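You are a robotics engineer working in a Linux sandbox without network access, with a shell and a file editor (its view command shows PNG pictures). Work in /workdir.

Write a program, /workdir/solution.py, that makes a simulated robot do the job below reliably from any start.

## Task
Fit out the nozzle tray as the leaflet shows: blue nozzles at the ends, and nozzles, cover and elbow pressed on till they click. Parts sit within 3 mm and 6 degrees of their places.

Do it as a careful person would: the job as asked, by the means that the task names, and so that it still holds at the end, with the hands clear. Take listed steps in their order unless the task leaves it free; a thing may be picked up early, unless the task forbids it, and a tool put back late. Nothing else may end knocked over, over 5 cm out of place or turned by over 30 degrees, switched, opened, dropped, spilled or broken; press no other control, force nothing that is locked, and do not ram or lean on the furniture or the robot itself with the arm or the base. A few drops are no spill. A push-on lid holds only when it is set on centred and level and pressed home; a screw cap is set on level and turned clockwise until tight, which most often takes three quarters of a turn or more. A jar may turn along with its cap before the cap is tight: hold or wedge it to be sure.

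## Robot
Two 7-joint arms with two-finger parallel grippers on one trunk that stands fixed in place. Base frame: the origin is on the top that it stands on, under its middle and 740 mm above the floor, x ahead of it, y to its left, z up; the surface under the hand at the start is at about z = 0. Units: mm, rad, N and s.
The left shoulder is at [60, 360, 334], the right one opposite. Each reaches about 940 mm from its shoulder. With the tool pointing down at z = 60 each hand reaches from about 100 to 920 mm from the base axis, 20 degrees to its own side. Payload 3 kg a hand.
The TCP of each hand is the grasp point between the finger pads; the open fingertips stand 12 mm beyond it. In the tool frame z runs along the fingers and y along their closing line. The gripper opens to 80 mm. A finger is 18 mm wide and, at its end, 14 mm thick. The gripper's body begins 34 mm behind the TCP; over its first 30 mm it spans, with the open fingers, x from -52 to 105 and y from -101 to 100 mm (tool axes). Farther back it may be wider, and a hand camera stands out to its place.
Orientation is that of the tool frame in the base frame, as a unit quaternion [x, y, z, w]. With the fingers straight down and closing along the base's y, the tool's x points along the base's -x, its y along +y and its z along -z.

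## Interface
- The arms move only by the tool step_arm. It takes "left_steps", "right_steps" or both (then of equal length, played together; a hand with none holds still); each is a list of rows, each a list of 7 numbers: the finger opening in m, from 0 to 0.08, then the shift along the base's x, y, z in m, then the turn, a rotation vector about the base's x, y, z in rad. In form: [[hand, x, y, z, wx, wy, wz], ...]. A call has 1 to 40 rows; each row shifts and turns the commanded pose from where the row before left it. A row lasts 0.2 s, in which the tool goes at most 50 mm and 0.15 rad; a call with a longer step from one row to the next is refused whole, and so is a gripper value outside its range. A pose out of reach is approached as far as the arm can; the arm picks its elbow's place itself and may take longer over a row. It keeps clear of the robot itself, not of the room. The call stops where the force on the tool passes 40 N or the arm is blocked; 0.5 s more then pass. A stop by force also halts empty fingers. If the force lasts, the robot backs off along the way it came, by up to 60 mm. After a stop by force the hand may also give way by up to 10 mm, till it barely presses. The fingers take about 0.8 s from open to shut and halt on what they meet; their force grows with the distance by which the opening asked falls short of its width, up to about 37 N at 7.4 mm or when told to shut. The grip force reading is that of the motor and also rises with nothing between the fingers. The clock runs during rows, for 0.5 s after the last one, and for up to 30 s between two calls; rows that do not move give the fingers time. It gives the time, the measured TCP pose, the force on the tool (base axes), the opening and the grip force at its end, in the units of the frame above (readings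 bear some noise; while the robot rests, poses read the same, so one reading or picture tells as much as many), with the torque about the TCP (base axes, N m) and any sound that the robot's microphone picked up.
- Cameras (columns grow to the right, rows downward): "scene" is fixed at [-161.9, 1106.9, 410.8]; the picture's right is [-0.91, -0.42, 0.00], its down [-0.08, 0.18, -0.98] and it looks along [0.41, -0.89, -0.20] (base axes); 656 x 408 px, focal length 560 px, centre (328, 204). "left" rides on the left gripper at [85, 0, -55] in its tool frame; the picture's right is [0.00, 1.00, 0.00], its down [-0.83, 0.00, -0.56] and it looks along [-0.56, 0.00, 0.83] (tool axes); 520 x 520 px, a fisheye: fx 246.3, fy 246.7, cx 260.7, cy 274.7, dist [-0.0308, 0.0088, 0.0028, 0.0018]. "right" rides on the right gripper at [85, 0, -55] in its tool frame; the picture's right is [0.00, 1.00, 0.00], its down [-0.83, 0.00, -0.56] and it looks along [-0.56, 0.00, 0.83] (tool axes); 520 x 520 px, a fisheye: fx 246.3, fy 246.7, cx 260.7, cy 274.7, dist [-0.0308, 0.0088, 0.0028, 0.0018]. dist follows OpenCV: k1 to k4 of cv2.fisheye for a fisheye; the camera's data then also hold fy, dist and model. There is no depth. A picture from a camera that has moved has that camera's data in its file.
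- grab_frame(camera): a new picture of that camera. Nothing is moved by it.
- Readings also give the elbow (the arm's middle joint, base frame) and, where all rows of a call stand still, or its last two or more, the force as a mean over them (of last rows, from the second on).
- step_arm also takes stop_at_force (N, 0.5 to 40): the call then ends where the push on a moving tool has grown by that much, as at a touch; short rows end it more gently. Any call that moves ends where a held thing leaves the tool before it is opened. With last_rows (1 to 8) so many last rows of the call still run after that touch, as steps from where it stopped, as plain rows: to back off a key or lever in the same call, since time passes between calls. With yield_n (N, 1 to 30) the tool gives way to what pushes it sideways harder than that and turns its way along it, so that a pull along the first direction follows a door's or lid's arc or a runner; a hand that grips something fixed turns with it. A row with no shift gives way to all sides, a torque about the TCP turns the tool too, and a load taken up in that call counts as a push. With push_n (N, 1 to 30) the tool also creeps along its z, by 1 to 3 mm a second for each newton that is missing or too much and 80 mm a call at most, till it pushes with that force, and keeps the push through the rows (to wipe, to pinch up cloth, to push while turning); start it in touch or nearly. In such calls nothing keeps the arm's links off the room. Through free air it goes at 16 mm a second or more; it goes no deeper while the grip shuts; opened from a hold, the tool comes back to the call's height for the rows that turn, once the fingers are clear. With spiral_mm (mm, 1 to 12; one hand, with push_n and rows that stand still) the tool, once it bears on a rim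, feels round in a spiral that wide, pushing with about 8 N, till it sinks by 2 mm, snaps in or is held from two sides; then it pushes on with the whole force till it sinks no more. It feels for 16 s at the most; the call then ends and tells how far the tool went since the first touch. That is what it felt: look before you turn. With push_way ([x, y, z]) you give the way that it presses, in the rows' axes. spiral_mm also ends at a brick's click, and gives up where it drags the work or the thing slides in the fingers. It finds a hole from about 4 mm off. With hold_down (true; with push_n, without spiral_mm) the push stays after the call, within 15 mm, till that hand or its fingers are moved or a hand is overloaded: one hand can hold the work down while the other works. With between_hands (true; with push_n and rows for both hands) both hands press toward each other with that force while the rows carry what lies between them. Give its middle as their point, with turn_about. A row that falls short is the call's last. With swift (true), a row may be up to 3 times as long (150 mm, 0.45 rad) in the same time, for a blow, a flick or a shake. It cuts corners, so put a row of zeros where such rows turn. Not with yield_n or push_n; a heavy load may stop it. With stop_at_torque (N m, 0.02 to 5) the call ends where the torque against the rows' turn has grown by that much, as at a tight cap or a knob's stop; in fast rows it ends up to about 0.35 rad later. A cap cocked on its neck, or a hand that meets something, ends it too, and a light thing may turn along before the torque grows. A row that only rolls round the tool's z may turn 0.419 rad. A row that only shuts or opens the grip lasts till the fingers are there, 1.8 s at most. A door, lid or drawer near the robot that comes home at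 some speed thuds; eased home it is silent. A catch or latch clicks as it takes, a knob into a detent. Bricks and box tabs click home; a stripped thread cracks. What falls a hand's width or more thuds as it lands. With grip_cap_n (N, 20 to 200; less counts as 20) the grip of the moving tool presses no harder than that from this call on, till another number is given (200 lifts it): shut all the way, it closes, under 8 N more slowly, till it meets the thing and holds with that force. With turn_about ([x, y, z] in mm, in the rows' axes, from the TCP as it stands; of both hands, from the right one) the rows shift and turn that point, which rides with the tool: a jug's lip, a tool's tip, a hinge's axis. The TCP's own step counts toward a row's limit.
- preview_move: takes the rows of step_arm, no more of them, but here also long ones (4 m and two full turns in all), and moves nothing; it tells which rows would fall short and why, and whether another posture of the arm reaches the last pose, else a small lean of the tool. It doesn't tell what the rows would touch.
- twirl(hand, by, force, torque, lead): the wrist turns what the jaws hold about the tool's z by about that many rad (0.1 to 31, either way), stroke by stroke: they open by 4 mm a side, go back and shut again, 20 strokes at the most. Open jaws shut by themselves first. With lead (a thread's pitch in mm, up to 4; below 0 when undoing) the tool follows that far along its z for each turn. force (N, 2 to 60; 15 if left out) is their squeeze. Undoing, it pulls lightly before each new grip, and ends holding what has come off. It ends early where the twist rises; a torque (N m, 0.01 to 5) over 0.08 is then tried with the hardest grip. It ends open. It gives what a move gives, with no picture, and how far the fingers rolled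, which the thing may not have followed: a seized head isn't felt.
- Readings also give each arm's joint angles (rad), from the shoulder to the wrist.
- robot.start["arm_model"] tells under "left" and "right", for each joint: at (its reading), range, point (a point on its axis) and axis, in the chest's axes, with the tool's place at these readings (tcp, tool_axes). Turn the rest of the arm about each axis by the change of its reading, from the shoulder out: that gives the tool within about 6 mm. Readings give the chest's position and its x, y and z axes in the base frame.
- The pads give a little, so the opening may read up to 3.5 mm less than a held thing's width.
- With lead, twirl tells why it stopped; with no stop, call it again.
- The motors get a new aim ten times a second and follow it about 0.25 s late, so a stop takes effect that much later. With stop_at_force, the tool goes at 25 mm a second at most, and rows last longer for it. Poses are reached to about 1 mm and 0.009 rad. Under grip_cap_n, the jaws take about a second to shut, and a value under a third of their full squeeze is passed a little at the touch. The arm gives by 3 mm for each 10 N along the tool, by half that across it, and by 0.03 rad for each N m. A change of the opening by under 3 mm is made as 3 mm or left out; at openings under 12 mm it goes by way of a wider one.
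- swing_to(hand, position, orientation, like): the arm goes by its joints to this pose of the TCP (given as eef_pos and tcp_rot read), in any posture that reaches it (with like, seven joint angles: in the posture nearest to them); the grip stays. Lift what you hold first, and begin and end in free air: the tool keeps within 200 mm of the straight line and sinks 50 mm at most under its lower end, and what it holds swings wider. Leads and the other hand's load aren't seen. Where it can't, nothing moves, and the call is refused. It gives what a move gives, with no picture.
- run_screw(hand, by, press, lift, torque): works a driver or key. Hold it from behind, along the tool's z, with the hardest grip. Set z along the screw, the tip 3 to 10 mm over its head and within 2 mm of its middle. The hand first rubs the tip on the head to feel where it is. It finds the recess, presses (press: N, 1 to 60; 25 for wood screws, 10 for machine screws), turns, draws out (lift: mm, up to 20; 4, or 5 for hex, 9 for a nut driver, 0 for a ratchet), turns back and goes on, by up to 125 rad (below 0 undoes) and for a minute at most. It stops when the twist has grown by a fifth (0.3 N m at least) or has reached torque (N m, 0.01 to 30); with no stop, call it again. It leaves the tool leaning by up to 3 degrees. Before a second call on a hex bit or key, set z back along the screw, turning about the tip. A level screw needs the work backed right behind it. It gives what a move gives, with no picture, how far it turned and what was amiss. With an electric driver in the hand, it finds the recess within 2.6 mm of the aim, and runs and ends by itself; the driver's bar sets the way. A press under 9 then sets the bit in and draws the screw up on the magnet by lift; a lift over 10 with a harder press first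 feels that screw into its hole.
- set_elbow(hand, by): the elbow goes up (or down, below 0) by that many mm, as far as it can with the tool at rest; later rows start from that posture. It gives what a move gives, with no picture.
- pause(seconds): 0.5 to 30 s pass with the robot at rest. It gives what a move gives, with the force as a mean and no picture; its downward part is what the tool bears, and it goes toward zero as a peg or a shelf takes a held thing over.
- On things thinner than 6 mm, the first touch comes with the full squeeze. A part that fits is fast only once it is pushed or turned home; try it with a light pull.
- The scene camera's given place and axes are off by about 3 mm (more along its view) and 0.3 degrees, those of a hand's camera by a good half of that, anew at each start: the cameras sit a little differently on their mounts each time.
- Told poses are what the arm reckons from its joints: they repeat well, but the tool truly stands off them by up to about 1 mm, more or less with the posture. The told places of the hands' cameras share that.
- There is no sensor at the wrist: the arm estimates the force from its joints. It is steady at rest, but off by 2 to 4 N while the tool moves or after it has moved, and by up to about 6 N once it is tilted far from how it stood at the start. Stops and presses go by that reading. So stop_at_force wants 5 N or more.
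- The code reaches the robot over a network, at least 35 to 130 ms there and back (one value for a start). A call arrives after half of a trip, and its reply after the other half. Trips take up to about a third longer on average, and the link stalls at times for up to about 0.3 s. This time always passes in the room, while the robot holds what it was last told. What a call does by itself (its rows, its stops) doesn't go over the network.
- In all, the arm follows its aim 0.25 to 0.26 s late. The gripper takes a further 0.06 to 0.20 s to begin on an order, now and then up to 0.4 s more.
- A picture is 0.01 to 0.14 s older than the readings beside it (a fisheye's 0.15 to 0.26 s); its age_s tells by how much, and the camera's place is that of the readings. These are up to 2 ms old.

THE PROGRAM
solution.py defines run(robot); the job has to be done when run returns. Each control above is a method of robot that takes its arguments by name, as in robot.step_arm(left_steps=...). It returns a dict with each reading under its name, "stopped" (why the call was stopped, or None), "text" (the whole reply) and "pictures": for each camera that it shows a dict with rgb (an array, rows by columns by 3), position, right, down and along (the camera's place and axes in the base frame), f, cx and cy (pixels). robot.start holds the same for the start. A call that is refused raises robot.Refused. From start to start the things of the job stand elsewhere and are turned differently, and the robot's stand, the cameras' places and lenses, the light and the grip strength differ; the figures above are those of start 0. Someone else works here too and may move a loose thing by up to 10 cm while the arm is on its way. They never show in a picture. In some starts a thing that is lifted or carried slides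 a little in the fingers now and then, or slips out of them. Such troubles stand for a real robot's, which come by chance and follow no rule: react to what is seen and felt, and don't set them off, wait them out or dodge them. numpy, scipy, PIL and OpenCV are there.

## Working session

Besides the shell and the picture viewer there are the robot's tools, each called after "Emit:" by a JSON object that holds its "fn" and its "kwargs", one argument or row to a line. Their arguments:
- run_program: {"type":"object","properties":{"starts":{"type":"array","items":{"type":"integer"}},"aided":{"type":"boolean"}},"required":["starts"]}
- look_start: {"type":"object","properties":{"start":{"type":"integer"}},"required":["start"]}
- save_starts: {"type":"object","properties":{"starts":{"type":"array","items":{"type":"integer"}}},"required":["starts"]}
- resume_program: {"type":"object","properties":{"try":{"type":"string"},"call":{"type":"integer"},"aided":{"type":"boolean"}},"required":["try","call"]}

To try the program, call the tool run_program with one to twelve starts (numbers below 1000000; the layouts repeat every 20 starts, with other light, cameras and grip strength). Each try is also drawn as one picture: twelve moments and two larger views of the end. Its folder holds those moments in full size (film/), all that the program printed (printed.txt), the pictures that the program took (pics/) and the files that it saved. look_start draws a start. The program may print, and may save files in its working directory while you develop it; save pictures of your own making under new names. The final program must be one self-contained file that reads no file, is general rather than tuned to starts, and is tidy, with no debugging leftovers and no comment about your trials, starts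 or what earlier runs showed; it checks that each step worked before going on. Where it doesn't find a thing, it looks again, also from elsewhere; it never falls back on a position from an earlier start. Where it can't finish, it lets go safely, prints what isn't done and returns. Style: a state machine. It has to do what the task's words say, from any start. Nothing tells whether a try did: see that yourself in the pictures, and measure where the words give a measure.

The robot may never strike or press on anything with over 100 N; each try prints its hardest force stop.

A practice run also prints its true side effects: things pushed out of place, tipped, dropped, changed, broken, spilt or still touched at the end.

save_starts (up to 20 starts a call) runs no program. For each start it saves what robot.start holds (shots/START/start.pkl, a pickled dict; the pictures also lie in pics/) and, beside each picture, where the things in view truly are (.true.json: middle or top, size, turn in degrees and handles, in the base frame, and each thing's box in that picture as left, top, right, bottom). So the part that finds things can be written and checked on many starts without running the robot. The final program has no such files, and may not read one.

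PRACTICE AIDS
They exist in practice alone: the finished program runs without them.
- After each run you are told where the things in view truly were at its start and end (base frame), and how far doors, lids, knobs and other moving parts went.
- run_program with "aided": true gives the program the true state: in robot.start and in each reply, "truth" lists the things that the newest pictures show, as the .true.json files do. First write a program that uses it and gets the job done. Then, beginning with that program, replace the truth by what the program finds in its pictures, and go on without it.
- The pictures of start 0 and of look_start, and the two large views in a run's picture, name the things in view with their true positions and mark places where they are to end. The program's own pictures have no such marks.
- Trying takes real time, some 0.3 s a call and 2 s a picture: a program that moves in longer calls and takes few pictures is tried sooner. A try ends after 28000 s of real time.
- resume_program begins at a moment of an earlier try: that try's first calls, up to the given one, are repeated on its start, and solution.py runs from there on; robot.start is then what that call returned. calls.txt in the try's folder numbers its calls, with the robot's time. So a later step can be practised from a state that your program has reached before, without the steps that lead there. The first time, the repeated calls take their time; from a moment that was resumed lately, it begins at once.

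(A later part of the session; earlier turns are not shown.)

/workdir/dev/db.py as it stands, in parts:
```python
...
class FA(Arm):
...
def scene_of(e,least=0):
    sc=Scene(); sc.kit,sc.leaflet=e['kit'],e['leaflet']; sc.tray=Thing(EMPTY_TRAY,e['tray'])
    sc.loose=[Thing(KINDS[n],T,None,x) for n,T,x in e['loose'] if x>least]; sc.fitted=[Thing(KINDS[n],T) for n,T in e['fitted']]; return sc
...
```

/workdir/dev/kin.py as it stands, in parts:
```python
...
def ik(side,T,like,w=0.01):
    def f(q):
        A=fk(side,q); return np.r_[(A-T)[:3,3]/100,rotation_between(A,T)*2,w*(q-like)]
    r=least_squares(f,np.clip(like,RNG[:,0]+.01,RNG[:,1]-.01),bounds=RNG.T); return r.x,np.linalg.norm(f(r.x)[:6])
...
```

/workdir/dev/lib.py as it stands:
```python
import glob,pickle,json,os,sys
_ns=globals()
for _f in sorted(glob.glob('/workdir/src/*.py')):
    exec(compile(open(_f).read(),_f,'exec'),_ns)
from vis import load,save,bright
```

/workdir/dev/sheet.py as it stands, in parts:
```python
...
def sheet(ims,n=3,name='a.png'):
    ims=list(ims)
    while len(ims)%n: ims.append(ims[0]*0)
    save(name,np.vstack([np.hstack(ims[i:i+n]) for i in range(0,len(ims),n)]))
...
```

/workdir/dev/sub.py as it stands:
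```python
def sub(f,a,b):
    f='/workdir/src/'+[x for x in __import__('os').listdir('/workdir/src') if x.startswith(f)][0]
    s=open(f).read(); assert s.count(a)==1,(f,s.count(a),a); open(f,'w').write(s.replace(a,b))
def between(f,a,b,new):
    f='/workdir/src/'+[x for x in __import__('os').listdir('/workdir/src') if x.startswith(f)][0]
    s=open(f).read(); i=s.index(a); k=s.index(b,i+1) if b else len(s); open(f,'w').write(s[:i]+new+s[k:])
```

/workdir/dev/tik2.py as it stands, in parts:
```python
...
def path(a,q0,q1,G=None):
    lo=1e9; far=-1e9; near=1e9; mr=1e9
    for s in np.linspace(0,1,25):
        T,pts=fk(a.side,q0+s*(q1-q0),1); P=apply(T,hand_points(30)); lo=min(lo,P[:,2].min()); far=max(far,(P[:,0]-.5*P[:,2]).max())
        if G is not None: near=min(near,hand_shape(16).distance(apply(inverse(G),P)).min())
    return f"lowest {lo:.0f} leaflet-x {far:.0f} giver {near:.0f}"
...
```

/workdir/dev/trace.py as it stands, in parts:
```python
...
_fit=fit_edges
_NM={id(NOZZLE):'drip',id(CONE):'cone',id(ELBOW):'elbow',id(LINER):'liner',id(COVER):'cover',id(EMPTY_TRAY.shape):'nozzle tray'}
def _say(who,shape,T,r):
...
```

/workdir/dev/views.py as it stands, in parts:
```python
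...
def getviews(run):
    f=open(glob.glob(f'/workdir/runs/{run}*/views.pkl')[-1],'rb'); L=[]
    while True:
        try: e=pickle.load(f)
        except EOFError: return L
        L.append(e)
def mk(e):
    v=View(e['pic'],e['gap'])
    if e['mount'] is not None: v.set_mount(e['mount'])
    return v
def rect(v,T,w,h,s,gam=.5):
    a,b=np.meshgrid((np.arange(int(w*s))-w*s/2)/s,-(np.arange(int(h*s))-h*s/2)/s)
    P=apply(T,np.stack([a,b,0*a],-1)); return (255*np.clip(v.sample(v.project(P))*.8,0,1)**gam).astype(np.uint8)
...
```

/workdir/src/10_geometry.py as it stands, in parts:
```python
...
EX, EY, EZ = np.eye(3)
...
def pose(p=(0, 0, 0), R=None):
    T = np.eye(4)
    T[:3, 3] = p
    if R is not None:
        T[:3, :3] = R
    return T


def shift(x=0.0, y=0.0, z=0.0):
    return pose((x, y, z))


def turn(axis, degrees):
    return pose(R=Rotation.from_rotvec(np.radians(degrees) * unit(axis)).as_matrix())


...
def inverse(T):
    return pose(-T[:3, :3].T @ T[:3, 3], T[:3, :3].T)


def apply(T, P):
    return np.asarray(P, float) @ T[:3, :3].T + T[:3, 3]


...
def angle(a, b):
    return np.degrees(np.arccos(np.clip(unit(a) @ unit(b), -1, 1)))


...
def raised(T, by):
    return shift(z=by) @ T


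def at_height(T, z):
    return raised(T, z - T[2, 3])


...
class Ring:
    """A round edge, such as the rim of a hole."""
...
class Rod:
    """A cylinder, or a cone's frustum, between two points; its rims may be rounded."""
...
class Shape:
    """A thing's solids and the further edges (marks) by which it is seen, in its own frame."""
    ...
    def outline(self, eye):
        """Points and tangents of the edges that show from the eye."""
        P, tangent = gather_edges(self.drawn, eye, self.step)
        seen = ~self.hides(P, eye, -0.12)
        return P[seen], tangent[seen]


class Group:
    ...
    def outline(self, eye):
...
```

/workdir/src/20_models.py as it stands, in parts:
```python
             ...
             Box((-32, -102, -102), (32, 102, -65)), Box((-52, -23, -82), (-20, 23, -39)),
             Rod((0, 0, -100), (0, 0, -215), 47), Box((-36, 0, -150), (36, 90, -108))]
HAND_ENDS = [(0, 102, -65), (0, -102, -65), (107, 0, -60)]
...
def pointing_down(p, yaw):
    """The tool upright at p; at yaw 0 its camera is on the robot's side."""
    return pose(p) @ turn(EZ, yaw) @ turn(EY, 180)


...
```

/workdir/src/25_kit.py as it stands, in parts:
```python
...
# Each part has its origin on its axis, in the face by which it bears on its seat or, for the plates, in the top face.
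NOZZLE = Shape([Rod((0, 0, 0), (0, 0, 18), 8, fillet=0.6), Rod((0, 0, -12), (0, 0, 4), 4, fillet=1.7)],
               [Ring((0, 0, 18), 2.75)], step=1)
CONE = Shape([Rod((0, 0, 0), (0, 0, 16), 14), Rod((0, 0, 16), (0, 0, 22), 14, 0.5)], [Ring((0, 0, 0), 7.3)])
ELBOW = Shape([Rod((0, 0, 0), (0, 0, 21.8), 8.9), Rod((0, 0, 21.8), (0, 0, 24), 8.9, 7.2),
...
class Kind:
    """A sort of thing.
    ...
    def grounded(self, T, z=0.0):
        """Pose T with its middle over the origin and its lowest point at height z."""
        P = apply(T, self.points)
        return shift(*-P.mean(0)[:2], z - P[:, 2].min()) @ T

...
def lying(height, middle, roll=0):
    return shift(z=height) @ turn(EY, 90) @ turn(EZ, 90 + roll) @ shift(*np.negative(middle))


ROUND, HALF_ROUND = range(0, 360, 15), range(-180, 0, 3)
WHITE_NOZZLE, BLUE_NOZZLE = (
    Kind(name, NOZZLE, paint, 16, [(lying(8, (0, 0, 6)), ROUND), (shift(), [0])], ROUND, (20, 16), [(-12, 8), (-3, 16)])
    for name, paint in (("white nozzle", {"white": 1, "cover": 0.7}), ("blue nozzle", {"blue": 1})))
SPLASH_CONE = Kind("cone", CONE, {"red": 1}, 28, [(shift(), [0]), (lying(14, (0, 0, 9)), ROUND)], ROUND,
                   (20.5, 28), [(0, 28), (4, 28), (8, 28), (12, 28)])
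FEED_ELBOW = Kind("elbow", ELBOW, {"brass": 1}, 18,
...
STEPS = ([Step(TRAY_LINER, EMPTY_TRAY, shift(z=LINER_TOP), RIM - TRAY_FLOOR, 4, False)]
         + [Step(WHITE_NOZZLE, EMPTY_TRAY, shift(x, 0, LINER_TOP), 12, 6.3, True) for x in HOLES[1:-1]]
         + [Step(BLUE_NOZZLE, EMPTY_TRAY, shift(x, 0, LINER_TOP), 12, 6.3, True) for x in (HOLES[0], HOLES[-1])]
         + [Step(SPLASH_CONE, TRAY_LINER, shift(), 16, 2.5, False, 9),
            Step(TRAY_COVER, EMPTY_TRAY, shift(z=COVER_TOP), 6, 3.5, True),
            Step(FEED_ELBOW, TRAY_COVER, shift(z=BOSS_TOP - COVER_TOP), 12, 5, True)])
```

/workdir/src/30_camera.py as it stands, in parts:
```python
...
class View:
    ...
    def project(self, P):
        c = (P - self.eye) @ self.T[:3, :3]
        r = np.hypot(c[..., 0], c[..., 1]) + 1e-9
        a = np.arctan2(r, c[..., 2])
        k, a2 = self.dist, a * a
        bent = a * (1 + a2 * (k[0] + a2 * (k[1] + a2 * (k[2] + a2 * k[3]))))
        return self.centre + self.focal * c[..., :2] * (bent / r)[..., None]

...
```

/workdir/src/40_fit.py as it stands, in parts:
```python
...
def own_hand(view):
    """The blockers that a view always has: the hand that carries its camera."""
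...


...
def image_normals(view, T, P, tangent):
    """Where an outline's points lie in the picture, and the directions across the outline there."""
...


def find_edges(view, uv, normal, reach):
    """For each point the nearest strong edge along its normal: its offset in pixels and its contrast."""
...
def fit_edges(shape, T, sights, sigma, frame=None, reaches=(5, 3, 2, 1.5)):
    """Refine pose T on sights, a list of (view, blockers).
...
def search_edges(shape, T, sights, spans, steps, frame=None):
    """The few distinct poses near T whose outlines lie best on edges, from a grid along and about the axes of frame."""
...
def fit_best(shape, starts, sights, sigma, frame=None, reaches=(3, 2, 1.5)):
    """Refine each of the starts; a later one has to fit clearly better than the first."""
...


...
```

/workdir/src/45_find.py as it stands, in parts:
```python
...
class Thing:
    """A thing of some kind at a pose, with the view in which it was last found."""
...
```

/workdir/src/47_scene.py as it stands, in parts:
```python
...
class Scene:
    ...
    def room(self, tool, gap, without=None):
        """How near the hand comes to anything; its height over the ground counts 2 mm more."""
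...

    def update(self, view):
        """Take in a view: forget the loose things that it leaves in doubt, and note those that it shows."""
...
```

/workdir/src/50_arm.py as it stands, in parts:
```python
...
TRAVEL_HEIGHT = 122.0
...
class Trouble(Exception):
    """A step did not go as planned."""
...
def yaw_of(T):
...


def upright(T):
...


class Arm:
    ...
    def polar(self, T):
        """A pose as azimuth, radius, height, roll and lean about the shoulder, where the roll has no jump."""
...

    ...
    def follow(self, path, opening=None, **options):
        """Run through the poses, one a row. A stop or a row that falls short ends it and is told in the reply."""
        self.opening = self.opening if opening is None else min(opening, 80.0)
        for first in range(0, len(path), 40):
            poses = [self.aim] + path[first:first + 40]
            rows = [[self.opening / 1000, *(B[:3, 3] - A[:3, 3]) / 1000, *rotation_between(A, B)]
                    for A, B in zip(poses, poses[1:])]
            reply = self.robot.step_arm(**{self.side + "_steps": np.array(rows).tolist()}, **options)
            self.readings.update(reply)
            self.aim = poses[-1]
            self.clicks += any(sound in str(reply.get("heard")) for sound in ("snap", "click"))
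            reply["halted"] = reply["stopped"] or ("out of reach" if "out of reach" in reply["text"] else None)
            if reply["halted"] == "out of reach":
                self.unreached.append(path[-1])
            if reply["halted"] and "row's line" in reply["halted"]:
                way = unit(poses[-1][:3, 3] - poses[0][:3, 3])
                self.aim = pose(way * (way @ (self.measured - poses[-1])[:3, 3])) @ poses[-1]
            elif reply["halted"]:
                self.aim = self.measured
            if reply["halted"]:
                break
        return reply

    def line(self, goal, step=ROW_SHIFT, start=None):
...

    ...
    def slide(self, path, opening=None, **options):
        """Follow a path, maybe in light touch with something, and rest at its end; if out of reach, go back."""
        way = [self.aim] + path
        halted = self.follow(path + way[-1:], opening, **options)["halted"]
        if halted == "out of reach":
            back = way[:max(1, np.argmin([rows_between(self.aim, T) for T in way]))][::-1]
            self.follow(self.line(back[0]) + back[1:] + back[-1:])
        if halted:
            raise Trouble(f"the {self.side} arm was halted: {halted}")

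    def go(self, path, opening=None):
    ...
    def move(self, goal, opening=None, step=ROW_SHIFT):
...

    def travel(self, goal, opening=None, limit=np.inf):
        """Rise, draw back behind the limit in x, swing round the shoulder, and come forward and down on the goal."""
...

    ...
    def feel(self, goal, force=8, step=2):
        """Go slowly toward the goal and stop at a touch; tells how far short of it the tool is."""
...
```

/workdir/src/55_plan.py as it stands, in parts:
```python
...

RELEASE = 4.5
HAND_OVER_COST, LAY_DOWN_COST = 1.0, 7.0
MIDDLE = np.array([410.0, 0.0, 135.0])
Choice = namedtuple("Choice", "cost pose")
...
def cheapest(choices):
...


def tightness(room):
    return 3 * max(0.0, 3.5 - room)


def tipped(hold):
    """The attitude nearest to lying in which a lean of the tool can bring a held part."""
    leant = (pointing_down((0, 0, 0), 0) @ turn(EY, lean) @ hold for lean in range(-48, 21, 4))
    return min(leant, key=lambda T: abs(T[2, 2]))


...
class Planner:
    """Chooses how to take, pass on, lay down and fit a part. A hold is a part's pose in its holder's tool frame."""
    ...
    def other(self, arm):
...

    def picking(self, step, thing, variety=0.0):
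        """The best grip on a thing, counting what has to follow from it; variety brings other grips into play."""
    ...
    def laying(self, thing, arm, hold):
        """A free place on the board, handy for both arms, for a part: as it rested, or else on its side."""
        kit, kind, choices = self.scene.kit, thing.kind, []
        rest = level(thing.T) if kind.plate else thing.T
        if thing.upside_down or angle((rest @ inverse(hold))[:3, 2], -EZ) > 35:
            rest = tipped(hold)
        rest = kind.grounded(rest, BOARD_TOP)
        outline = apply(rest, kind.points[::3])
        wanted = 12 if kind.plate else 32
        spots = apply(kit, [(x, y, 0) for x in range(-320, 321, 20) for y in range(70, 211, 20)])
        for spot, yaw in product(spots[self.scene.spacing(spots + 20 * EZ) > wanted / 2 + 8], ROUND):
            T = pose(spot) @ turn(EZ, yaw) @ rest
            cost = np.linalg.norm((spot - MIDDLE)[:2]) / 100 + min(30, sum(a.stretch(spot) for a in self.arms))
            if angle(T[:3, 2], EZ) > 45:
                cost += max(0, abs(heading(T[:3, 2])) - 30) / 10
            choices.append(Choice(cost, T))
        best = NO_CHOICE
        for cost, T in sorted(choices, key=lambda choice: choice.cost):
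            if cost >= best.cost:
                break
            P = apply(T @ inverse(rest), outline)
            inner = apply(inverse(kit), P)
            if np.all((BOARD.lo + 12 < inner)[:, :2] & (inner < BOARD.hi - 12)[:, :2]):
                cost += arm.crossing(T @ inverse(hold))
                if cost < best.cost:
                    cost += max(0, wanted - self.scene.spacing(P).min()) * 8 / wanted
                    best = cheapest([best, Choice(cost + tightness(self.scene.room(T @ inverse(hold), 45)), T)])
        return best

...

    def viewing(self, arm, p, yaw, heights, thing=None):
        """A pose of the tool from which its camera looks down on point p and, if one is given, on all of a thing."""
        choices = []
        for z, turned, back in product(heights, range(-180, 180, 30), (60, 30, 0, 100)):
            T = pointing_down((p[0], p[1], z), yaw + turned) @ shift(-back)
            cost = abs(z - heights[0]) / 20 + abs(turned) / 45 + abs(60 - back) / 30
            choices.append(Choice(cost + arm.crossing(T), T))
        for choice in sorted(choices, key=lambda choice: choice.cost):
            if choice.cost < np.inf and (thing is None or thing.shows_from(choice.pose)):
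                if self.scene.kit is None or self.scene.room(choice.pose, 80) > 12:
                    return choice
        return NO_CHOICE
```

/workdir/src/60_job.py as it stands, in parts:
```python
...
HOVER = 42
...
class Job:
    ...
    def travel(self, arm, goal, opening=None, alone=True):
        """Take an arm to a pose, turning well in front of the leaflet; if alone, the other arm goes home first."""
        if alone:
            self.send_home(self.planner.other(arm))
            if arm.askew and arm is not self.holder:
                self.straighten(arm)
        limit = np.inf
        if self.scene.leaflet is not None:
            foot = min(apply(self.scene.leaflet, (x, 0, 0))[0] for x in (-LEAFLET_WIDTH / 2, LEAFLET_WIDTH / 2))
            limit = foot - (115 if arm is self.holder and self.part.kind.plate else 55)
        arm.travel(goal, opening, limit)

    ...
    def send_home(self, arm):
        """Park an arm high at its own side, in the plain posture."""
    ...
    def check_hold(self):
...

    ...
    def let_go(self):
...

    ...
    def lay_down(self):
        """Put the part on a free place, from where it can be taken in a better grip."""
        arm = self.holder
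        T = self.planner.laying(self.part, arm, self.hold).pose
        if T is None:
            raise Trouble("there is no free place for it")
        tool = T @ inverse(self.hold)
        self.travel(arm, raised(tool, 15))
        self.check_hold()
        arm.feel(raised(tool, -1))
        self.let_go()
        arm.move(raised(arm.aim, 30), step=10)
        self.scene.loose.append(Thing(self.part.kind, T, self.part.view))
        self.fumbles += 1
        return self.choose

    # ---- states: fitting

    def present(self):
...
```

View /workdir/v/a.png

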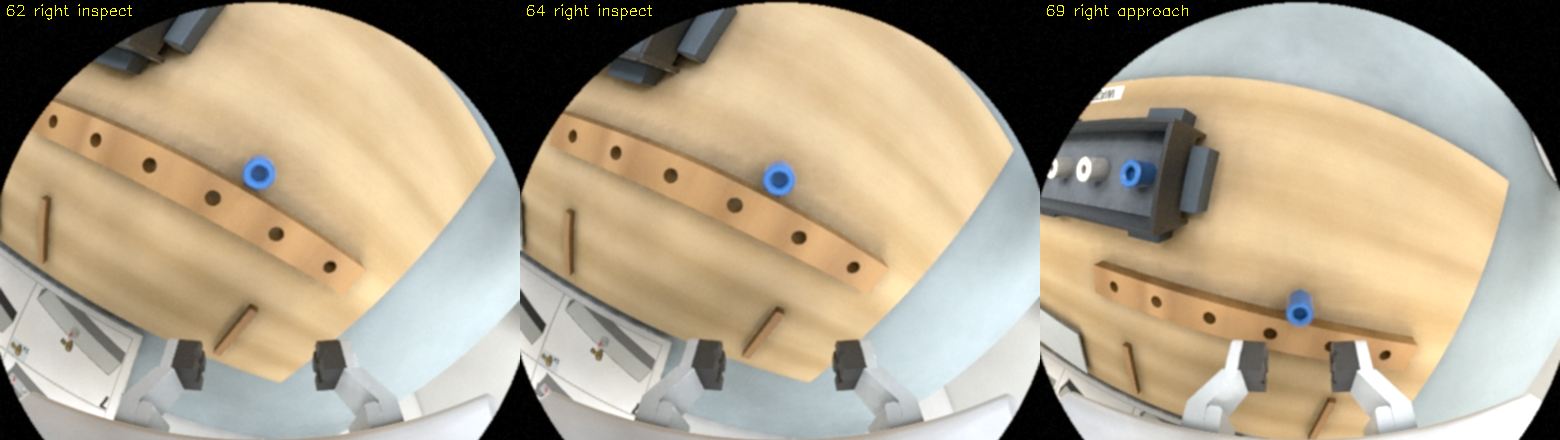

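```bash
cd /workdir/dev; cat > /tmp/c2.py <<'E'
from db import *
L=getviews('068_start5004'); ims=[]
for i in (62,64,63,69):
    e=L[i]; v=mk(e); T=shift(311.5,126.6,24)
    up=fit_edges(NOZZLE,T,[(v,own_hand(v))],(2,2,0.5,2,2,0)); dn=fit_edges(NOZZLE,shift(311.5,126.6,30)@turn(EY,180),[(v,own_hand(v))],(2,2,.5,2,2,0))
    print(i,'up',up.support,up.T[:3,3].round(1),'down',dn.support,dn.T[:3,3].round(1))
    ims.append(rect(v,raised(up.T,18),40,40,8,.8))
sheet(ims,4)
E
PYTHONPATH=.:$PYTHONPATH python /tmp/c2.py; cat inject_small.py; cd ..; T=runs/068_start5012/trace.txt; n=$(grep -n "does not sit" $T | head -1 | cut -d: -f1); sed -n "$((n-62)),$((n+45))p" $T | grep -v "fit \(find_in\|lifted\)\|joints" | cut -c1-170
```

```text
62 up 0.8272727272727273 [312.  127.2  23.8] down 0.6159420289855072 [311.6 126.9  30. ]
64 up 0.7456140350877193 [311.3 127.1  23.7] down 0.5342465753424658 [311.1 126.8  30. ]
63 up 0.765625 [310.3 125.9  23.9] down 0.4557823129251701 [311.5 126.4  29.9]
69 up 0.6923076923076923 [310.2 125.9  23.8] down 0.4482758620689655 [312.2 126.7  29.8]

# dev only: small parts dropped at random
_RNG=[None]; _fol2=Arm.follow; _DROPPED={}
def follow2(self,path,opening=None,**o):
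    j=_JOB[0]
    if _RNG[0] is None: _RNG[0]=np.random.default_rng(int(abs(self.robot.start['left_eef_pos'][0]*10+self.robot.start['right_eef_pos'][1]*1000))+SEED)
    if j and j.holder is self and len(path)>3 and not o and opening is None and sys._getframe(2).f_code.co_name=='go' and sys._getframe(3).f_code.co_name in('travel','present') and sys._getframe(3).f_code.co_name!='x':
        k=j.part.kind
        if not k.plate and _RNG[0].random()<0.3 and _DROPPED.get(len(j.steps),0)<2:
            _DROPPED[len(j.steps)]=_DROPPED.get(len(j.steps),0)+1
            n=int(_RNG[0].integers(max(1,len(path)//3),len(path)-1)); _fol2(self,path[:n]+[path[n-1]]); tp('   INJECT drop',k.name,self.aim[:3,3].round())
            _fol2(self,[self.aim],self.gap+12); r=_fol2(self,[raised(self.aim,1)],0); r['halted']='injected drop'; return r
    return _fol2(self,path,opening,**o)
Arm.follow=follow2
SEED=0
   feel left {'stop_at_force': 8} at [ 436.  -300.6   35.3] goal [ 436.6 -300.    35.7] F [0.3, -1.7, -1.4] gap 35.7   
   grip left  at [ 436.  -300.6   35.4] goal [ 436.6 -300.    35.7] F [0.4, -1.9, -1.3] gap 23.4   
== route [cover] t=877.3 call=413
== present [cover] t=877.3 call=413
   view 78 left measure tool [ 214.1 -110.6  121.5] aimerr [ 0.1  0.4 -0.3]
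   hold [ 1.8 -0.  14.7] change [ 0.9  0.1 -1. ] [ 0.  -1.2 -0.1]
   fit find_seat None sup 0.76 at [ 249.1 -109.9   -0.6] d [-0.5  0.2 -0.6]
   feel left {'stop_at_force': 8} at [ 247.2 -109.7   90. ] goal [ 247.3 -109.9   90.1] F [0.5, -0.6, -2.1] gap 23.4   
   view 79 left measure tool [ 247.8 -109.8   89.9] aimerr [ 0.5  0.  -0.1]
   hold [ 2.2 -0.  14.5] change [ 0.4 -0.  -0.2] [ 0.  -0.1  0. ]
   fit find_seat None sup 0.75 at [ 249.1 -109.9   -0.7] d [-0.5  0.2 -0.7]
== slip_in [cover] t=885.7 call=418
== insert [cover] t=892.8 call=419
   feel left {'stop_at_force': 8} at [ 248.7 -111.4   80.4] goal [ 246.9 -109.9   74.8] F [3.2, -1.0, 10.9] gap 23.4   
== push_home [cover] t=894.0 call=420
   push left  at [ 248.6 -111.4   80.4] goal [ 246.9 -109.9   72.8] F [2.7, 1.4, 16.5] gap 23.4   
   push left  at [ 248.6 -111.4   80.2] goal [ 246.9 -109.9   70.8] F [2.3, 3.8, 22.1] gap 23.4   
   push left  at [ 248.6 -111.4   79.7] goal [ 246.9 -109.9   68.8] F [1.7, 5.7, 28.0] gap 23.4   
   push left  at [ 248.5 -111.3   79.7] goal [ 246.9 -109.9   76. ] F [2.5, -0.6, 8.1] gap 23.4   
   view 80 left square_up tool [ 248.5 -111.1   79.9] aimerr [ 1.7 -1.2  3.9]
   hold [ 4.  -0.2 15.7] change [ 1.7 -0.1  1.2] [0.2 5.6 1.4]
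== release [cover] t=899.0 call=425
   grip left  at [ 248.4 -111.2   79.7] goal [ 246.9 -109.9   76. ] F [0.3, -0.6, -1.3] gap 28.3   
== press [cover] t=903.7 call=427
   feel left {'stop_at_force': 8} at [ 249.3 -109.8   92.6] goal [ 249.1 -109.9   85.3] F [-0.5, -1.7, -2.0] gap 0.0  the force on the tool changed by as much as was as 
   push left  at [ 249.5 -109.7   92.6] goal [ 249.  -109.8   90.6] F [1.4, -2.5, 3.5] gap 0.0   
   push left  at [ 249.6 -109.8   92.5] goal [ 249.  -109.8   88.6] F [-0.3, 1.9, 9.7] gap 0.0   
   push left  at [ 249.6 -109.9   92.5] goal [ 249.  -109.8   86.6] F [-0.9, 3.6, 15.3] gap 0.0   
   push left  at [ 249.6 -110.    92.5] goal [ 249.  -109.8   84.6] F [-0.3, 2.6, 20.1] gap 0.0   
   push left  at [ 249.6 -110.    92.4] goal [ 249.  -109.8   82.6] F [-0.9, 4.5, 25.8] gap 0.0   
   push left  at [ 249.6 -110.    92.4] goal [ 249.  -109.8   80.6] F [-1.5, 6.5, 31.6] gap 0.0   
   push left  at [ 249.7 -109.9   92.5] goal [ 249.  -109.8   78.6] F [-0.9, 8.0, 17.9] gap 0.3  the force on the tool passed its limit at 40 N (th 
   push left  at [ 249.4 -109.8   96.4] goal [ 249.7 -109.9   96.7] F [0.4, 0.3, -1.9] gap 0.0   
   push left  at [ 249.5 -109.7   94.2] goal [ 249.7 -109.9   94.7] F [0.1, -0.2, -1.5] gap 0.0   
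   push left  at [ 249.6 -110.    92.6] goal [ 249.7 -109.9   92.7] F [0.8, 0.0, -1.6] gap 0.0   
   push left  at [ 249.6 -110.1   92.5] goal [ 249.7 -109.9   90.7] F [0.3, 1.7, 3.5] gap 0.3   
   push left  at [ 249.6 -110.2   92.5] goal [ 249.7 -109.9   88.7] F [-0.3, 3.8, 9.3] gap 0.3   
   push left  at [ 249.6 -110.2   92.5] goal [ 249.7 -109.9   86.7] F [-0.6, 5.9, 15.1] gap 0.3   
   push left  at [ 249.6 -110.2   92.5] goal [ 249.7 -109.9   90. ] F [-0.2, 3.0, 6.5] gap 0.3   
== check_tray [cover] t=926.2 call=444
   view 81 left check_tray tool [ 248.7 -110.1  120.9] aimerr [-0.2 -0.1 -0.3]
== check [cover] t=927.7 call=446
   view 82 left check tool [ 248.7 -110.1  120.9] aimerr [-0.2 -0.1 -0.3]
   fit check cover sup 0.65 at [ 250.9 -111.4   61.5] d [-0.2 -0.5  0.2]
   !! Trouble it does not sit in its seat
== recover [cover] t=932.1 call=448
   grip left  at [ 248.7 -110.   120.8] goal [ 248.9 -110.   121.2] F [-0.9, -1.6, -2.8] gap 54.2   
== choose [cover] t=935.9 call=450
   part [ 251.1 -111.3   57.4] up=True sc=1.00 grip left cost 1.7 w24.0 o36 at [ 250.9 -111.4   77.5] yaw 179 lean 0 room 3.1 cpu 0.1
== inspect [cover] t=935.9 call=450
   swing left [-0.6  0.5  2.   2.  -0.5  1.4 -1.6] -> [ 1.1 -0.2  0.   2.   0.   1.3 -2. ] err [0.4 0.2 0. ]
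   view 83 left inspect tool [ 191.3 -109.8  105. ] aimerr [ 0.2  0.4 -0. ]
   fit find cover sup 0.51 at [ 251.6 -111.5   61.9] d [ 2.  -0.4 -0.1]
   fit inspect cover sup 0.85 at [ 253.5 -111.7   66.2] d [ 2.6 -0.3  4.7]
   part [ 253.6 -111.7   62. ] up=True sc=0.72 grip left cost 1.4 w24.0 o36 at [ 253.5 -111.7   82.2] yaw 179 lean 0 room 3.1 cpu 7.8
== approach [cover] t=944.5 call=454
   view 84 left approach tool [ 253.9 -111.6  124. ] aimerr [ 0.3  0.2 -0.1]
   fit approach cover sup 0.67 at [ 253.6 -111.9   65.9] d [ 0.2 -0.1 -0.3]
== pick [cover] t=953.7 call=456
   feel left {'stop_at_force': 8} at [ 253.1 -111.8   82.3] goal [ 252.7 -111.9   81.9] F [1.3, -1.0, -1.1] gap 36.0   
   grip left  at [ 253.1 -111.7   82.4] goal [ 252.7 -111.9   81.9] F [1.4, -0.8, -1.1] gap 23.1   
== route [cover] t=961.1 call=460
== present [cover] t=961.1 call=460
   view 85 left measure tool [ 216.1 -111.   122.2] aimerr [ 0.3 -0.  -0. ]
   hold [ 1.7 -0.1 16.9] change [1.2 0.1 0.4] [-0.3  1.   0.5]
   fit find_seat None sup 0.77 at [ 249.  -110.8   -1. ] d [-0.6  0.3 -1. ]
   feel left {'stop_at_force': 8} at [ 248.8 -111.5   91.9] goal [ 249.1 -110.9   92. ] F [0.0, -0.9, -0.1] gap 23.1   
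   view 86 left measure tool [ 248.9 -111.3   91.7] aimerr [-0.2 -0.5 -0.3]
   hold [ 0.4 -0.  18.2] change [-1.3  0.1  1.3] [-0.6 -0.7 -0.9]
   fit find_seat None sup 0.75 at [ 249.  -110.8   -0.8] d [-0.6  0.3 -0.8]
== slip_in [cover] t=969.0 call=465
== insert [cover] t=976.3 call=466
   feel left {'stop_at_force': 8} at [ 251.  -111.4   80.1] goal [ 250.4 -111.    78.4] F [2.5, 1.3, 5.4] gap 23.1   
== push_home [cover] t=977.5 call=467
   push left  at [ 251.1 -111.4   80.2] goal [ 250.4 -111.    76.4] F [1.4, -0.1, 4.8] gap 23.1   
   push left  at [ 251.3 -111.4   80. ] goal [ 250.4 -111.    74.4] F [0.8, 1.6, 11.7] gap 23.1   
   push left  at [ 251.3 -111.5   80. ] goal [ 250.4 -111.    72.4] F [1.1, 4.8, 16.0] gap 23.1   
```

View /workdir/v/a.png

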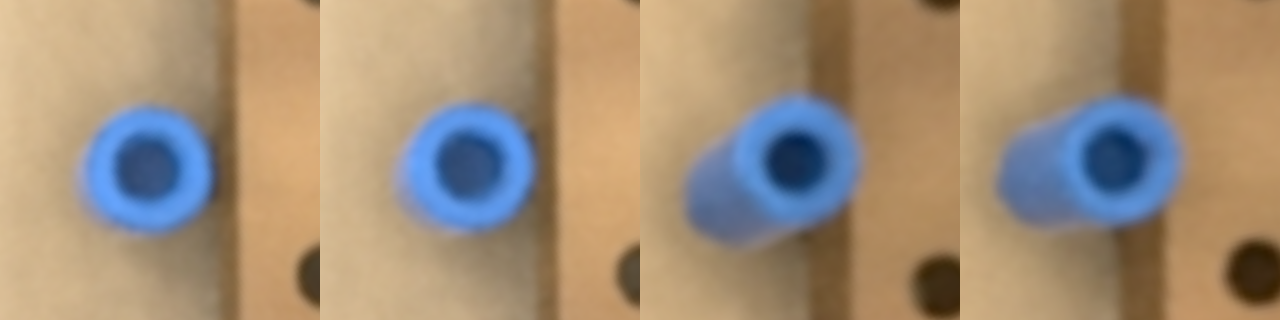

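```bash
cd /workdir/dev; cat > /tmp/c3.py <<'E'
from db import *
import collections
R=collections.defaultdict(list); RS=(2.75,3,3.25,3.5,3.75,4,4.25)
for r in ('068_start5001','068_start5002','068_start5003','068_start5005','068_start5010','067_start103','067_start106','066_start92'):
    for e in getviews(r):
        if e['label'] in('check','inspect') and e['part'] and 'nozzle' in e['part'][0] and e['part'][1][2,2]>.95:
            v=mk(e); S=[(v,own_hand(v))]; f=fit_best(NOZZLE,search_edges(NOZZLE,e['part'][1],S,(2,2,0,0,0,0),(1,)*6),S,(1.5,1.5,.5,1,1,0))
            ring=Shape([],[Ring((0,0,18),3.5)],1); P,t=ring.outline(np.zeros(3)); uv,n=image_normals(v,f.T,P,t); off,c=find_edges(v,uv,n,3)
            uv2=v.project(apply(f.T,P*(4.5/3.5,4.5/3.5,1))); k=((uv2-uv)*n).sum(1)
            R[e['part'][0],e['label']].append(3.5+np.median(off/k))
for k,v in R.items(): print(k,len(v),np.percentile(v,[5,25,50,75,95]).round(2))
E
PYTHONPATH=.:$PYTHONPATH python /tmp/c3.py
```

```text
('white nozzle', 'inspect') 10 [2.78 2.83 2.98 3.19 3.49]
('white nozzle', 'check') 32 [2.68 2.97 3.09 3.34 3.64]
('blue nozzle', 'check') 16 [3.75 3.87 3.98 4.11 4.24]
('blue nozzle', 'inspect') 8 [3.77 3.78 3.86 3.94 4.  ]
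```

```bash
cd /workdir; cp -r src /tmp/src_bak7; cat > /tmp/ed.py <<'E'
from sub import *
sub('25_','''NOZZLE = Shape([Rod((0, 0, 0), (0, 0, 18), 8, fillet=0.6), Rod((0, 0, -12), (0, 0, 4), 4, fillet=1.7)],
               [Ring((0, 0, 18), 2.75)], step=1)
''','''NOZZLE_SOLIDS = [Rod((0, 0, 0), (0, 0, 18), 8, fillet=0.6), Rod((0, 0, -12), (0, 0, 4), 4, fillet=1.7)]
''')
between('25_','WHITE_NOZZLE, BLUE_NOZZLE = (','SPLASH_CONE','''WHITE_NOZZLE, BLUE_NOZZLE = (
    Kind(name, Shape(NOZZLE_SOLIDS, [Ring((0, 0, 18), bore)], step=1), paint, 16,
         [(lying(8, (0, 0, 6)), ROUND), (shift(), [0])], ROUND, (20, 16), [(-12, 8), (-3, 16)])
    for name, bore, paint in (("white nozzle", 3.0, {"white": 1, "cover": 0.7}), ("blue nozzle", 3.9, {"blue": 1})))
''')
sub('20_','Rod((0, 0, -100), (0, 0, -215), 47)','Rod((0, 0, -100), (0, 0, -295), 47)')
sub('55_','''    """The attitude nearest to lying in which a lean of the tool can bring a held part."""
    leant = (pointing_down((0, 0, 0), 0) @ turn(EY, lean) @ hold for lean in range(-48, 21, 4))
''','''    """The attitude nearest to lying in which a lean of the tool can bring a held part; below 0 the camera dips."""
    leant = (pointing_down((0, 0, 0), 0) @ turn(EY, lean) @ hold for lean in range(-12, 37, 4))
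''')
sub('55_','''def tightness(room):
    return 3 * max(0.0, 3.5 - room)
''','''def tightness(room, least=-10.0):
    """The cost of a pose that leaves the hand so much room; with less than the least, it is not even tried."""
    return 3 * max(0.0, 3.5 - room) if room > least else np.inf
''')
sub('55_','''                    best = cheapest([best, Choice(cost + tightness(self.scene.room(T @ inverse(hold), 45)), T)])
''','''                    best = cheapest([best, Choice(cost + tightness(self.scene.room(T @ inverse(hold), 45), -2), T)])
''')
sub('55_','''    def viewing(self, arm, p, yaw, heights, thing=None):
        """A pose of the tool from which its camera looks down on point p and, if one is given, on all of a thing."""
        choices = []
''','''    def viewing(self, arm, p, yaw, heights, thing=None):
        """A pose of the tool from which its camera looks down on point p and, if one is given, on all of a thing.

        A thing that may have fallen on its head or its foot is looked at aslant, for from above both look alike.
        """
        on_end = thing and thing.kind in self.scene.fallen and not thing.kind.plate and abs(thing.T[2, 2]) > 0.8
        choices, best_back = [], 0 if on_end else 60
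''')
sub('55_','abs(60 - back) / 30','abs(best_back - back) / 30')
sub('60_','''        if alone:
            self.send_home(self.planner.other(arm))
''','''        if self.scene.kit is not None and self.scene.room(goal, arm.gap if opening is None else opening) < 0:
            arm.unreached.append(goal)
            raise Trouble(f"there is no room for the {arm.side} hand")
        if alone:
            self.send_home(self.planner.other(arm))
''')
between('60_','''        tool = T @ inverse(self.hold)
        self.travel(arm, raised(tool, 15))''','''        self.scene.loose.append(Thing(self.part.kind, T''','''        tool = T @ inverse(self.hold)
        above = at_height(upright(tool), TRAVEL_HEIGHT)
        self.travel(arm, above)
        arm.move(raised(tool, HOVER), step=20)
        self.check_hold()
        if arm.feel(raised(tool, -1), step=4) > 15:
            arm.unreached.append(tool)
            raise Trouble("its place on the board is not free")
        self.let_go()
        arm.move(raised(arm.aim, 30), step=10)
        arm.move(above)
''')
sub('50_','''            if reply["halted"] == "out of reach":
                self.unreached.append(path[-1])
''','''            if reply["halted"] == "out of reach":
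                self.unreached.append(path[-1])
''')
E
cd dev; PYTHONPATH=.:$PYTHONPATH python /tmp/ed.py; sed -i "s/_NM={id(NOZZLE):'drip',/_NM={id(WHITE_NOZZLE.shape):'drip',id(BLUE_NOZZLE.shape):'drip',/" trace.py; grep -n "tightness" ../src/*; grep -n "def cheapest" -A3 ../src/55*
```

```text
../src/55_plan.py:18:def tightness(room, least=-10.0):
../src/55_plan.py:89:                    cost += tightness(room)
../src/55_plan.py:121:            cost += tightness(room) / 3 + 3 * (room < 0)
../src/55_plan.py:139:                    cost += tightness(room) + cheapest(self.seatings(step, taker, inverse(grip))).cost
../src/55_plan.py:169:                    best = cheapest([best, Choice(cost + tightness(self.scene.room(T @ inverse(hold), 45), -2), T)])
../src/55_plan.py:191:        return min(tools, key=lambda tool: arm.strain(tool) + tightness(self.scene.room(tool, 80)))
14:def cheapest(choices):
15-    return min(choices, key=lambda choice: choice.cost, default=NO_CHOICE)
16-
17-
```

```bash
cd /workdir; cat > /tmp/ed.py <<'E'
from sub import *
sub('55_','''def tightness(room, least=-10.0):
    """The cost of a pose that leaves the hand so much room; with less than the least, it is not even tried."""
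    return 3 * max(0.0, 3.5 - room) if room > least else np.inf
''','''def tightness(room):
    """The cost of a pose that leaves the hand so much room; with far too little, it is not even tried by touch."""
    return 3 * max(0.0, 3.5 - room) if room > LEAST_ROOM else np.inf
''')
sub('55_','RELEASE = 4.5\n','RELEASE, LEAST_ROOM = 4.5, -10.0\n')
sub('55_','45), -2), T)','45)), T)')
sub('50_','''            self.follow(self.line(back[0]) + back[1:] + back[-1:])
''','''            self.follow(self.line(back[0]) + back[1:] + back[-1:])
        elif halted and "passed its limit" in halted:
            self.unreached.append(way[-1])
''')
E
cd dev; PYTHONPATH=.:$PYTHONPATH python /tmp/ed.py; cat > /tmp/c4.py <<'E'
from db import *
from kin import fk,ik,margin
np.set_printoptions(suppress=True,precision=1)
L=getviews('068_start5004')
for i in (61,62,63,64,69):
    e=L[i]; sc=scene_of(e); sc.loose=[t for t in sc.loose if t.kind is not BLUE_NOZZLE]; sc.fallen={BLUE_NOZZLE}; sc.update(mk(e))
    print(i,e['label'],[(t.T[:3,3].round(1),t.T[2,2].round(2),round(t.score,2)) for t in sc.loose if t.kind is BLUE_NOZZLE])
sc=scene_of(L[62]); sc.loose=[t for t in sc.loose if t.kind is not BLUE_NOZZLE]
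pl=Planner(sc,[FA('left'),FA('right')])
for st,tilt in ((STEPS[6],180),(STEPS[7],156),(STEPS[9],180),(STEPS[6],133)):
  for p in ((311,127,12),(400,-100,12),(480,0,12),(300,320,0),(200,-330,12)):
    k=st.kind; T=pose(p)@k.grounded(turn(EZ,40)@turn(EY,tilt)); t=Thing(k,T); sc.loose.append(t); t0=time.time()
    g=pl.picking(st,t); sc.loose.remove(t)
    if not g.arm: print(k.name,p,'none'); continue
    hold=inverse(g.tool)@T; c=pl.laying(t,g.arm,hold); tool=c.pose@inverse(hold)
    az,_,_,roll=g.arm.polar(tool)[:4]; s=g.arm.sign
    q,err=ik(g.arm.side,tool,np.array([np.radians(-s*az),0,0,2.4,0,.9,np.radians(s*roll-45)]))
    print(k.name,p,g.arm.side,f"cost {g.cost:.1f} w{g.width:.0f} room {g.room:.1f} lean {angle(g.tool[:3,2],-EZ):.0f} | lay {c.cost:.1f} at {tool[:3,3]} yaw {yaw_of(tool):.0f} lean {angle(tool[:3,2],-EZ):.0f} room {sc.room(tool,45):.1f} tilt {angle(c.pose[:3,2],EZ):.0f} q {q} {err:.3f} {time.time()-t0:.0f}s")
E
PYTHONPATH=.:$PYTHONPATH python /tmp/c4.py
```

```text
61 check []
62 inspect [(array([312.2, 127.2,  23.3]), np.float64(0.99), 0.83)]
63 approach [(array([314.3, 128.4,  31.8]), np.float64(-0.89), 0.75)]
64 inspect [(array([311.8, 127.5,  23.3]), np.float64(0.99), 0.78)]
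69 approach [(array([317.8, 128.1,  24. ]), np.float64(0.89), 0.71)]
blue nozzle (311, 127, 12) left cost 13.2 w8 room 4.1 lean 30 | lay 0.5 at [403.6  21.4  36.4] yaw -150 lean 36 room 5.2 tilt 114 q [ 1.2  0.5 -0.3  2.3 -1.2  0.6 -0.6] 0.000 44s
blue nozzle (400, -100, 12) left cost 13.2 w8 room 4.1 lean 30 | lay 0.5 at [403.6  21.4  36.4] yaw -150 lean 36 room 5.2 tilt 114 q [ 1.2  0.5 -0.3  2.3 -1.2  0.6 -0.6] 0.000 49s
blue nozzle (480, 0, 12) right cost 13.2 w8 room 4.1 lean 30 | lay 0.5 at [403.6  39.1  36.4] yaw 150 lean 36 room 11.4 tilt 114 q [ 1.4  0.6 -0.4  2.2 -0.9  0.6 -0.8] 0.000 44s
blue nozzle (300, 320, 0) left cost 14.7 w8 room 4.1 lean 30 | lay 0.5 at [403.6  21.4  36.4] yaw -150 lean 36 room 5.2 tilt 114 q [ 1.2  0.5 -0.3  2.3 -1.2  0.6 -0.6] 0.000 18s
blue nozzle (200, -330, 12) left cost 22.0 w16 room 3.3 lean 30 | lay 0.5 at [418.1  29.8  37.6] yaw -150 lean 36 room 12.6 tilt 114 q [ 1.1  0.5 -0.3  2.3 -1.2  0.5 -0.6] 0.000 6s
cone (311, 127, 12) right cost 14.3 w31 room 3.7 lean 15 | lay 0.5 at [416.9  31.4  32.8] yaw 135 lean 36 room 7.8 tilt 109 q [ 1.3  0.6 -0.3  2.1 -0.7  0.7 -0.7] 0.000 31s
cone (400, -100, 12) left cost 12.7 w28 room 6.0 lean 15 | lay 0.5 at [386.4  26.9  33.5] yaw -165 lean 36 room 8.5 tilt 105 q [ 0.9  0.4 -0.1  2.4 -1.5  0.5 -0.5] 0.000 25s
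cone (480, 0, 12) left cost 17.2 w28 room 4.1 lean 15 | lay 0.5 at [409.   27.6  37.1] yaw -165 lean 36 room 7.8 tilt 135 q [ 0.9  0.4 -0.1  2.4 -1.5  0.5 -0.6] 0.000 38s
cone (300, 320, 0) left cost 12.0 w28 room 5.2 lean 30 | lay 8.0 at [388.8  27.6  26. ] yaw -165 lean 36 room 1.0 tilt 90 q [ 0.9  0.5 -0.1  2.4 -1.6  0.5 -0.5] 0.000 9s
cone (200, -330, 12) left cost 25.5 w29 room 1.8 lean 30 | lay 0.5 at [391.5  30.1  33.2] yaw 180 lean 36 room 8.2 tilt 90 q [ 0.6  0.4  0.2  2.4 -1.9  0.5 -0.5] 0.000 4s
elbow (311, 127, 12) left cost 13.2 w12 room 4.0 lean 30 | lay 0.5 at [401.1  19.9  55.9] yaw -150 lean 36 room 21.2 tilt 114 q [ 1.1  0.4 -0.2  2.4 -1.1  0.6 -0.7] 0.000 20s
elbow (400, -100, 12) left cost 13.2 w12 room 4.0 lean 30 | lay 0.5 at [401.1  19.9  55.9] yaw -150 lean 36 room 21.2 tilt 114 q [ 1.1  0.4 -0.2  2.4 -1.1  0.6 -0.7] 0.000 24s
elbow (480, 0, 12) right cost 13.2 w12 room 4.0 lean 30 | lay 0.5 at [397.   42.9  37.6] yaw 150 lean 36 room 12.6 tilt 114 q [ 1.4  0.6 -0.4  2.2 -0.9  0.6 -0.8] 0.000 24s
elbow (300, 320, 0) left cost 14.4 w12 room 4.0 lean 30 | lay 0.5 at [401.1  19.9  55.9] yaw -150 lean 36 room 21.2 tilt 114 q [ 1.1  0.4 -0.2  2.4 -1.1  0.6 -0.7] 0.000 10s
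elbow (200, -330, 12) left cost 24.2 w18 room 2.6 lean 30 | lay 0.5 at [417.8  30.8  52.6] yaw -150 lean 36 room 22.8 tilt 114 q [ 1.1  0.4 -0.2  2.4 -1.2  0.6 -0.7] 0.000 5s
blue nozzle (311, 127, 12) left cost 9.3 w8 room 3.5 lean 30 | lay 2.7 at [402.7  25.9  26.4] yaw -165 lean 12 room 2.8 tilt 91 q [ 1.2  0.5 -0.4  2.5 -0.2  0.1 -1.8] 0.000 5s
blue nozzle (400, -100, 12) left cost 9.1 w16 room 6.0 lean 15 | lay 9.5 at [410.8  25.5  25.3] yaw -150 lean 28 room 0.5 tilt 90 q [ 1.7  0.7 -0.8  2.4 -0.2  0.2 -1.3] 0.000 8s
blue nozzle (480, 0, 12) left cost 11.9 w8 room 3.9 lean 15 | lay 0.5 at [403.4  21.3  35.5] yaw -150 lean 36 room 4.9 tilt 112 q [ 1.2  0.5 -0.3  2.3 -1.2  0.6 -0.6] 0.000 4s
blue nozzle (300, 320, 0) right cost 9.9 w16 room 6.0 lean 15 | lay 9.5 at [410.8  34.9  25.3] yaw 150 lean 28 room 0.5 tilt 90 q [ 1.4  0.6 -0.5  2.2 -0.6  0.4 -1.1] 0.000 7s
blue nozzle (200, -330, 12) left cost 31.4 w23 room 3.0 lean 15 | lay 0.8 at [421.4  32.8  28.4] yaw 180 lean 36 room 3.4 tilt 90 q [ 0.6  0.5  0.2  2.4 -1.9  0.5 -0.6] 0.000 2s
```

```bash
cd /workdir; ls; wc -l src/*.py; ls dev; ls runs 2>/dev/null | tail -5
```

```text
__pycache__
dev
lay.py
pics
runs
shots
solution.py
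src
start0
v
   277 src/10_geometry.py
    44 src/20_models.py
   111 src/25_kit.py
    52 src/30_camera.py
   151 src/40_fit.py
   213 src/45_find.py
   144 src/47_scene.py
   247 src/50_arm.py
   208 src/55_plan.py
   608 src/60_job.py
  2055 total
audit.py
base.py
build.sh
cls.py
col.py
collect.py
db.py
dims.py
dims2.py
e0.py
e1.py
inject.py
inject_plates.py
inject_small.py
inner.py
kin.py
lib.py
lint.py
maps.py
mkset.py
only_ce.py
only_survey.py
resume.sh
sheet.py
show.py
snap.py
stat.py
sub.py
t1.py
t10.py
t11.py
t12.py
t13.py
t2.py
t20.py
t21.py
t3.py
t4.py
t5.py
t6.py
t7.py
t74.py
t8.py
t9.py
tcal.py
tcal2.py
tcone.py
telbow.py
tfall.py
tfall1.py
tfind.py
tflip.py
thand.py
thome.py
tik.py
tik2.py
tkit.py
tlift.py
tlike.py
top.py
tplan.py
tplate.py
tr.sh
trace.py
tseat.py
tsmall1.py
tsmoke.py
ttake.py
ttray.py
views.py
vis.py
wrist.py
z1.py
z2.py
z3.py
zoom.py
068_start5012
068_start5013
068_start5014
068_start5018
068_start5019
```

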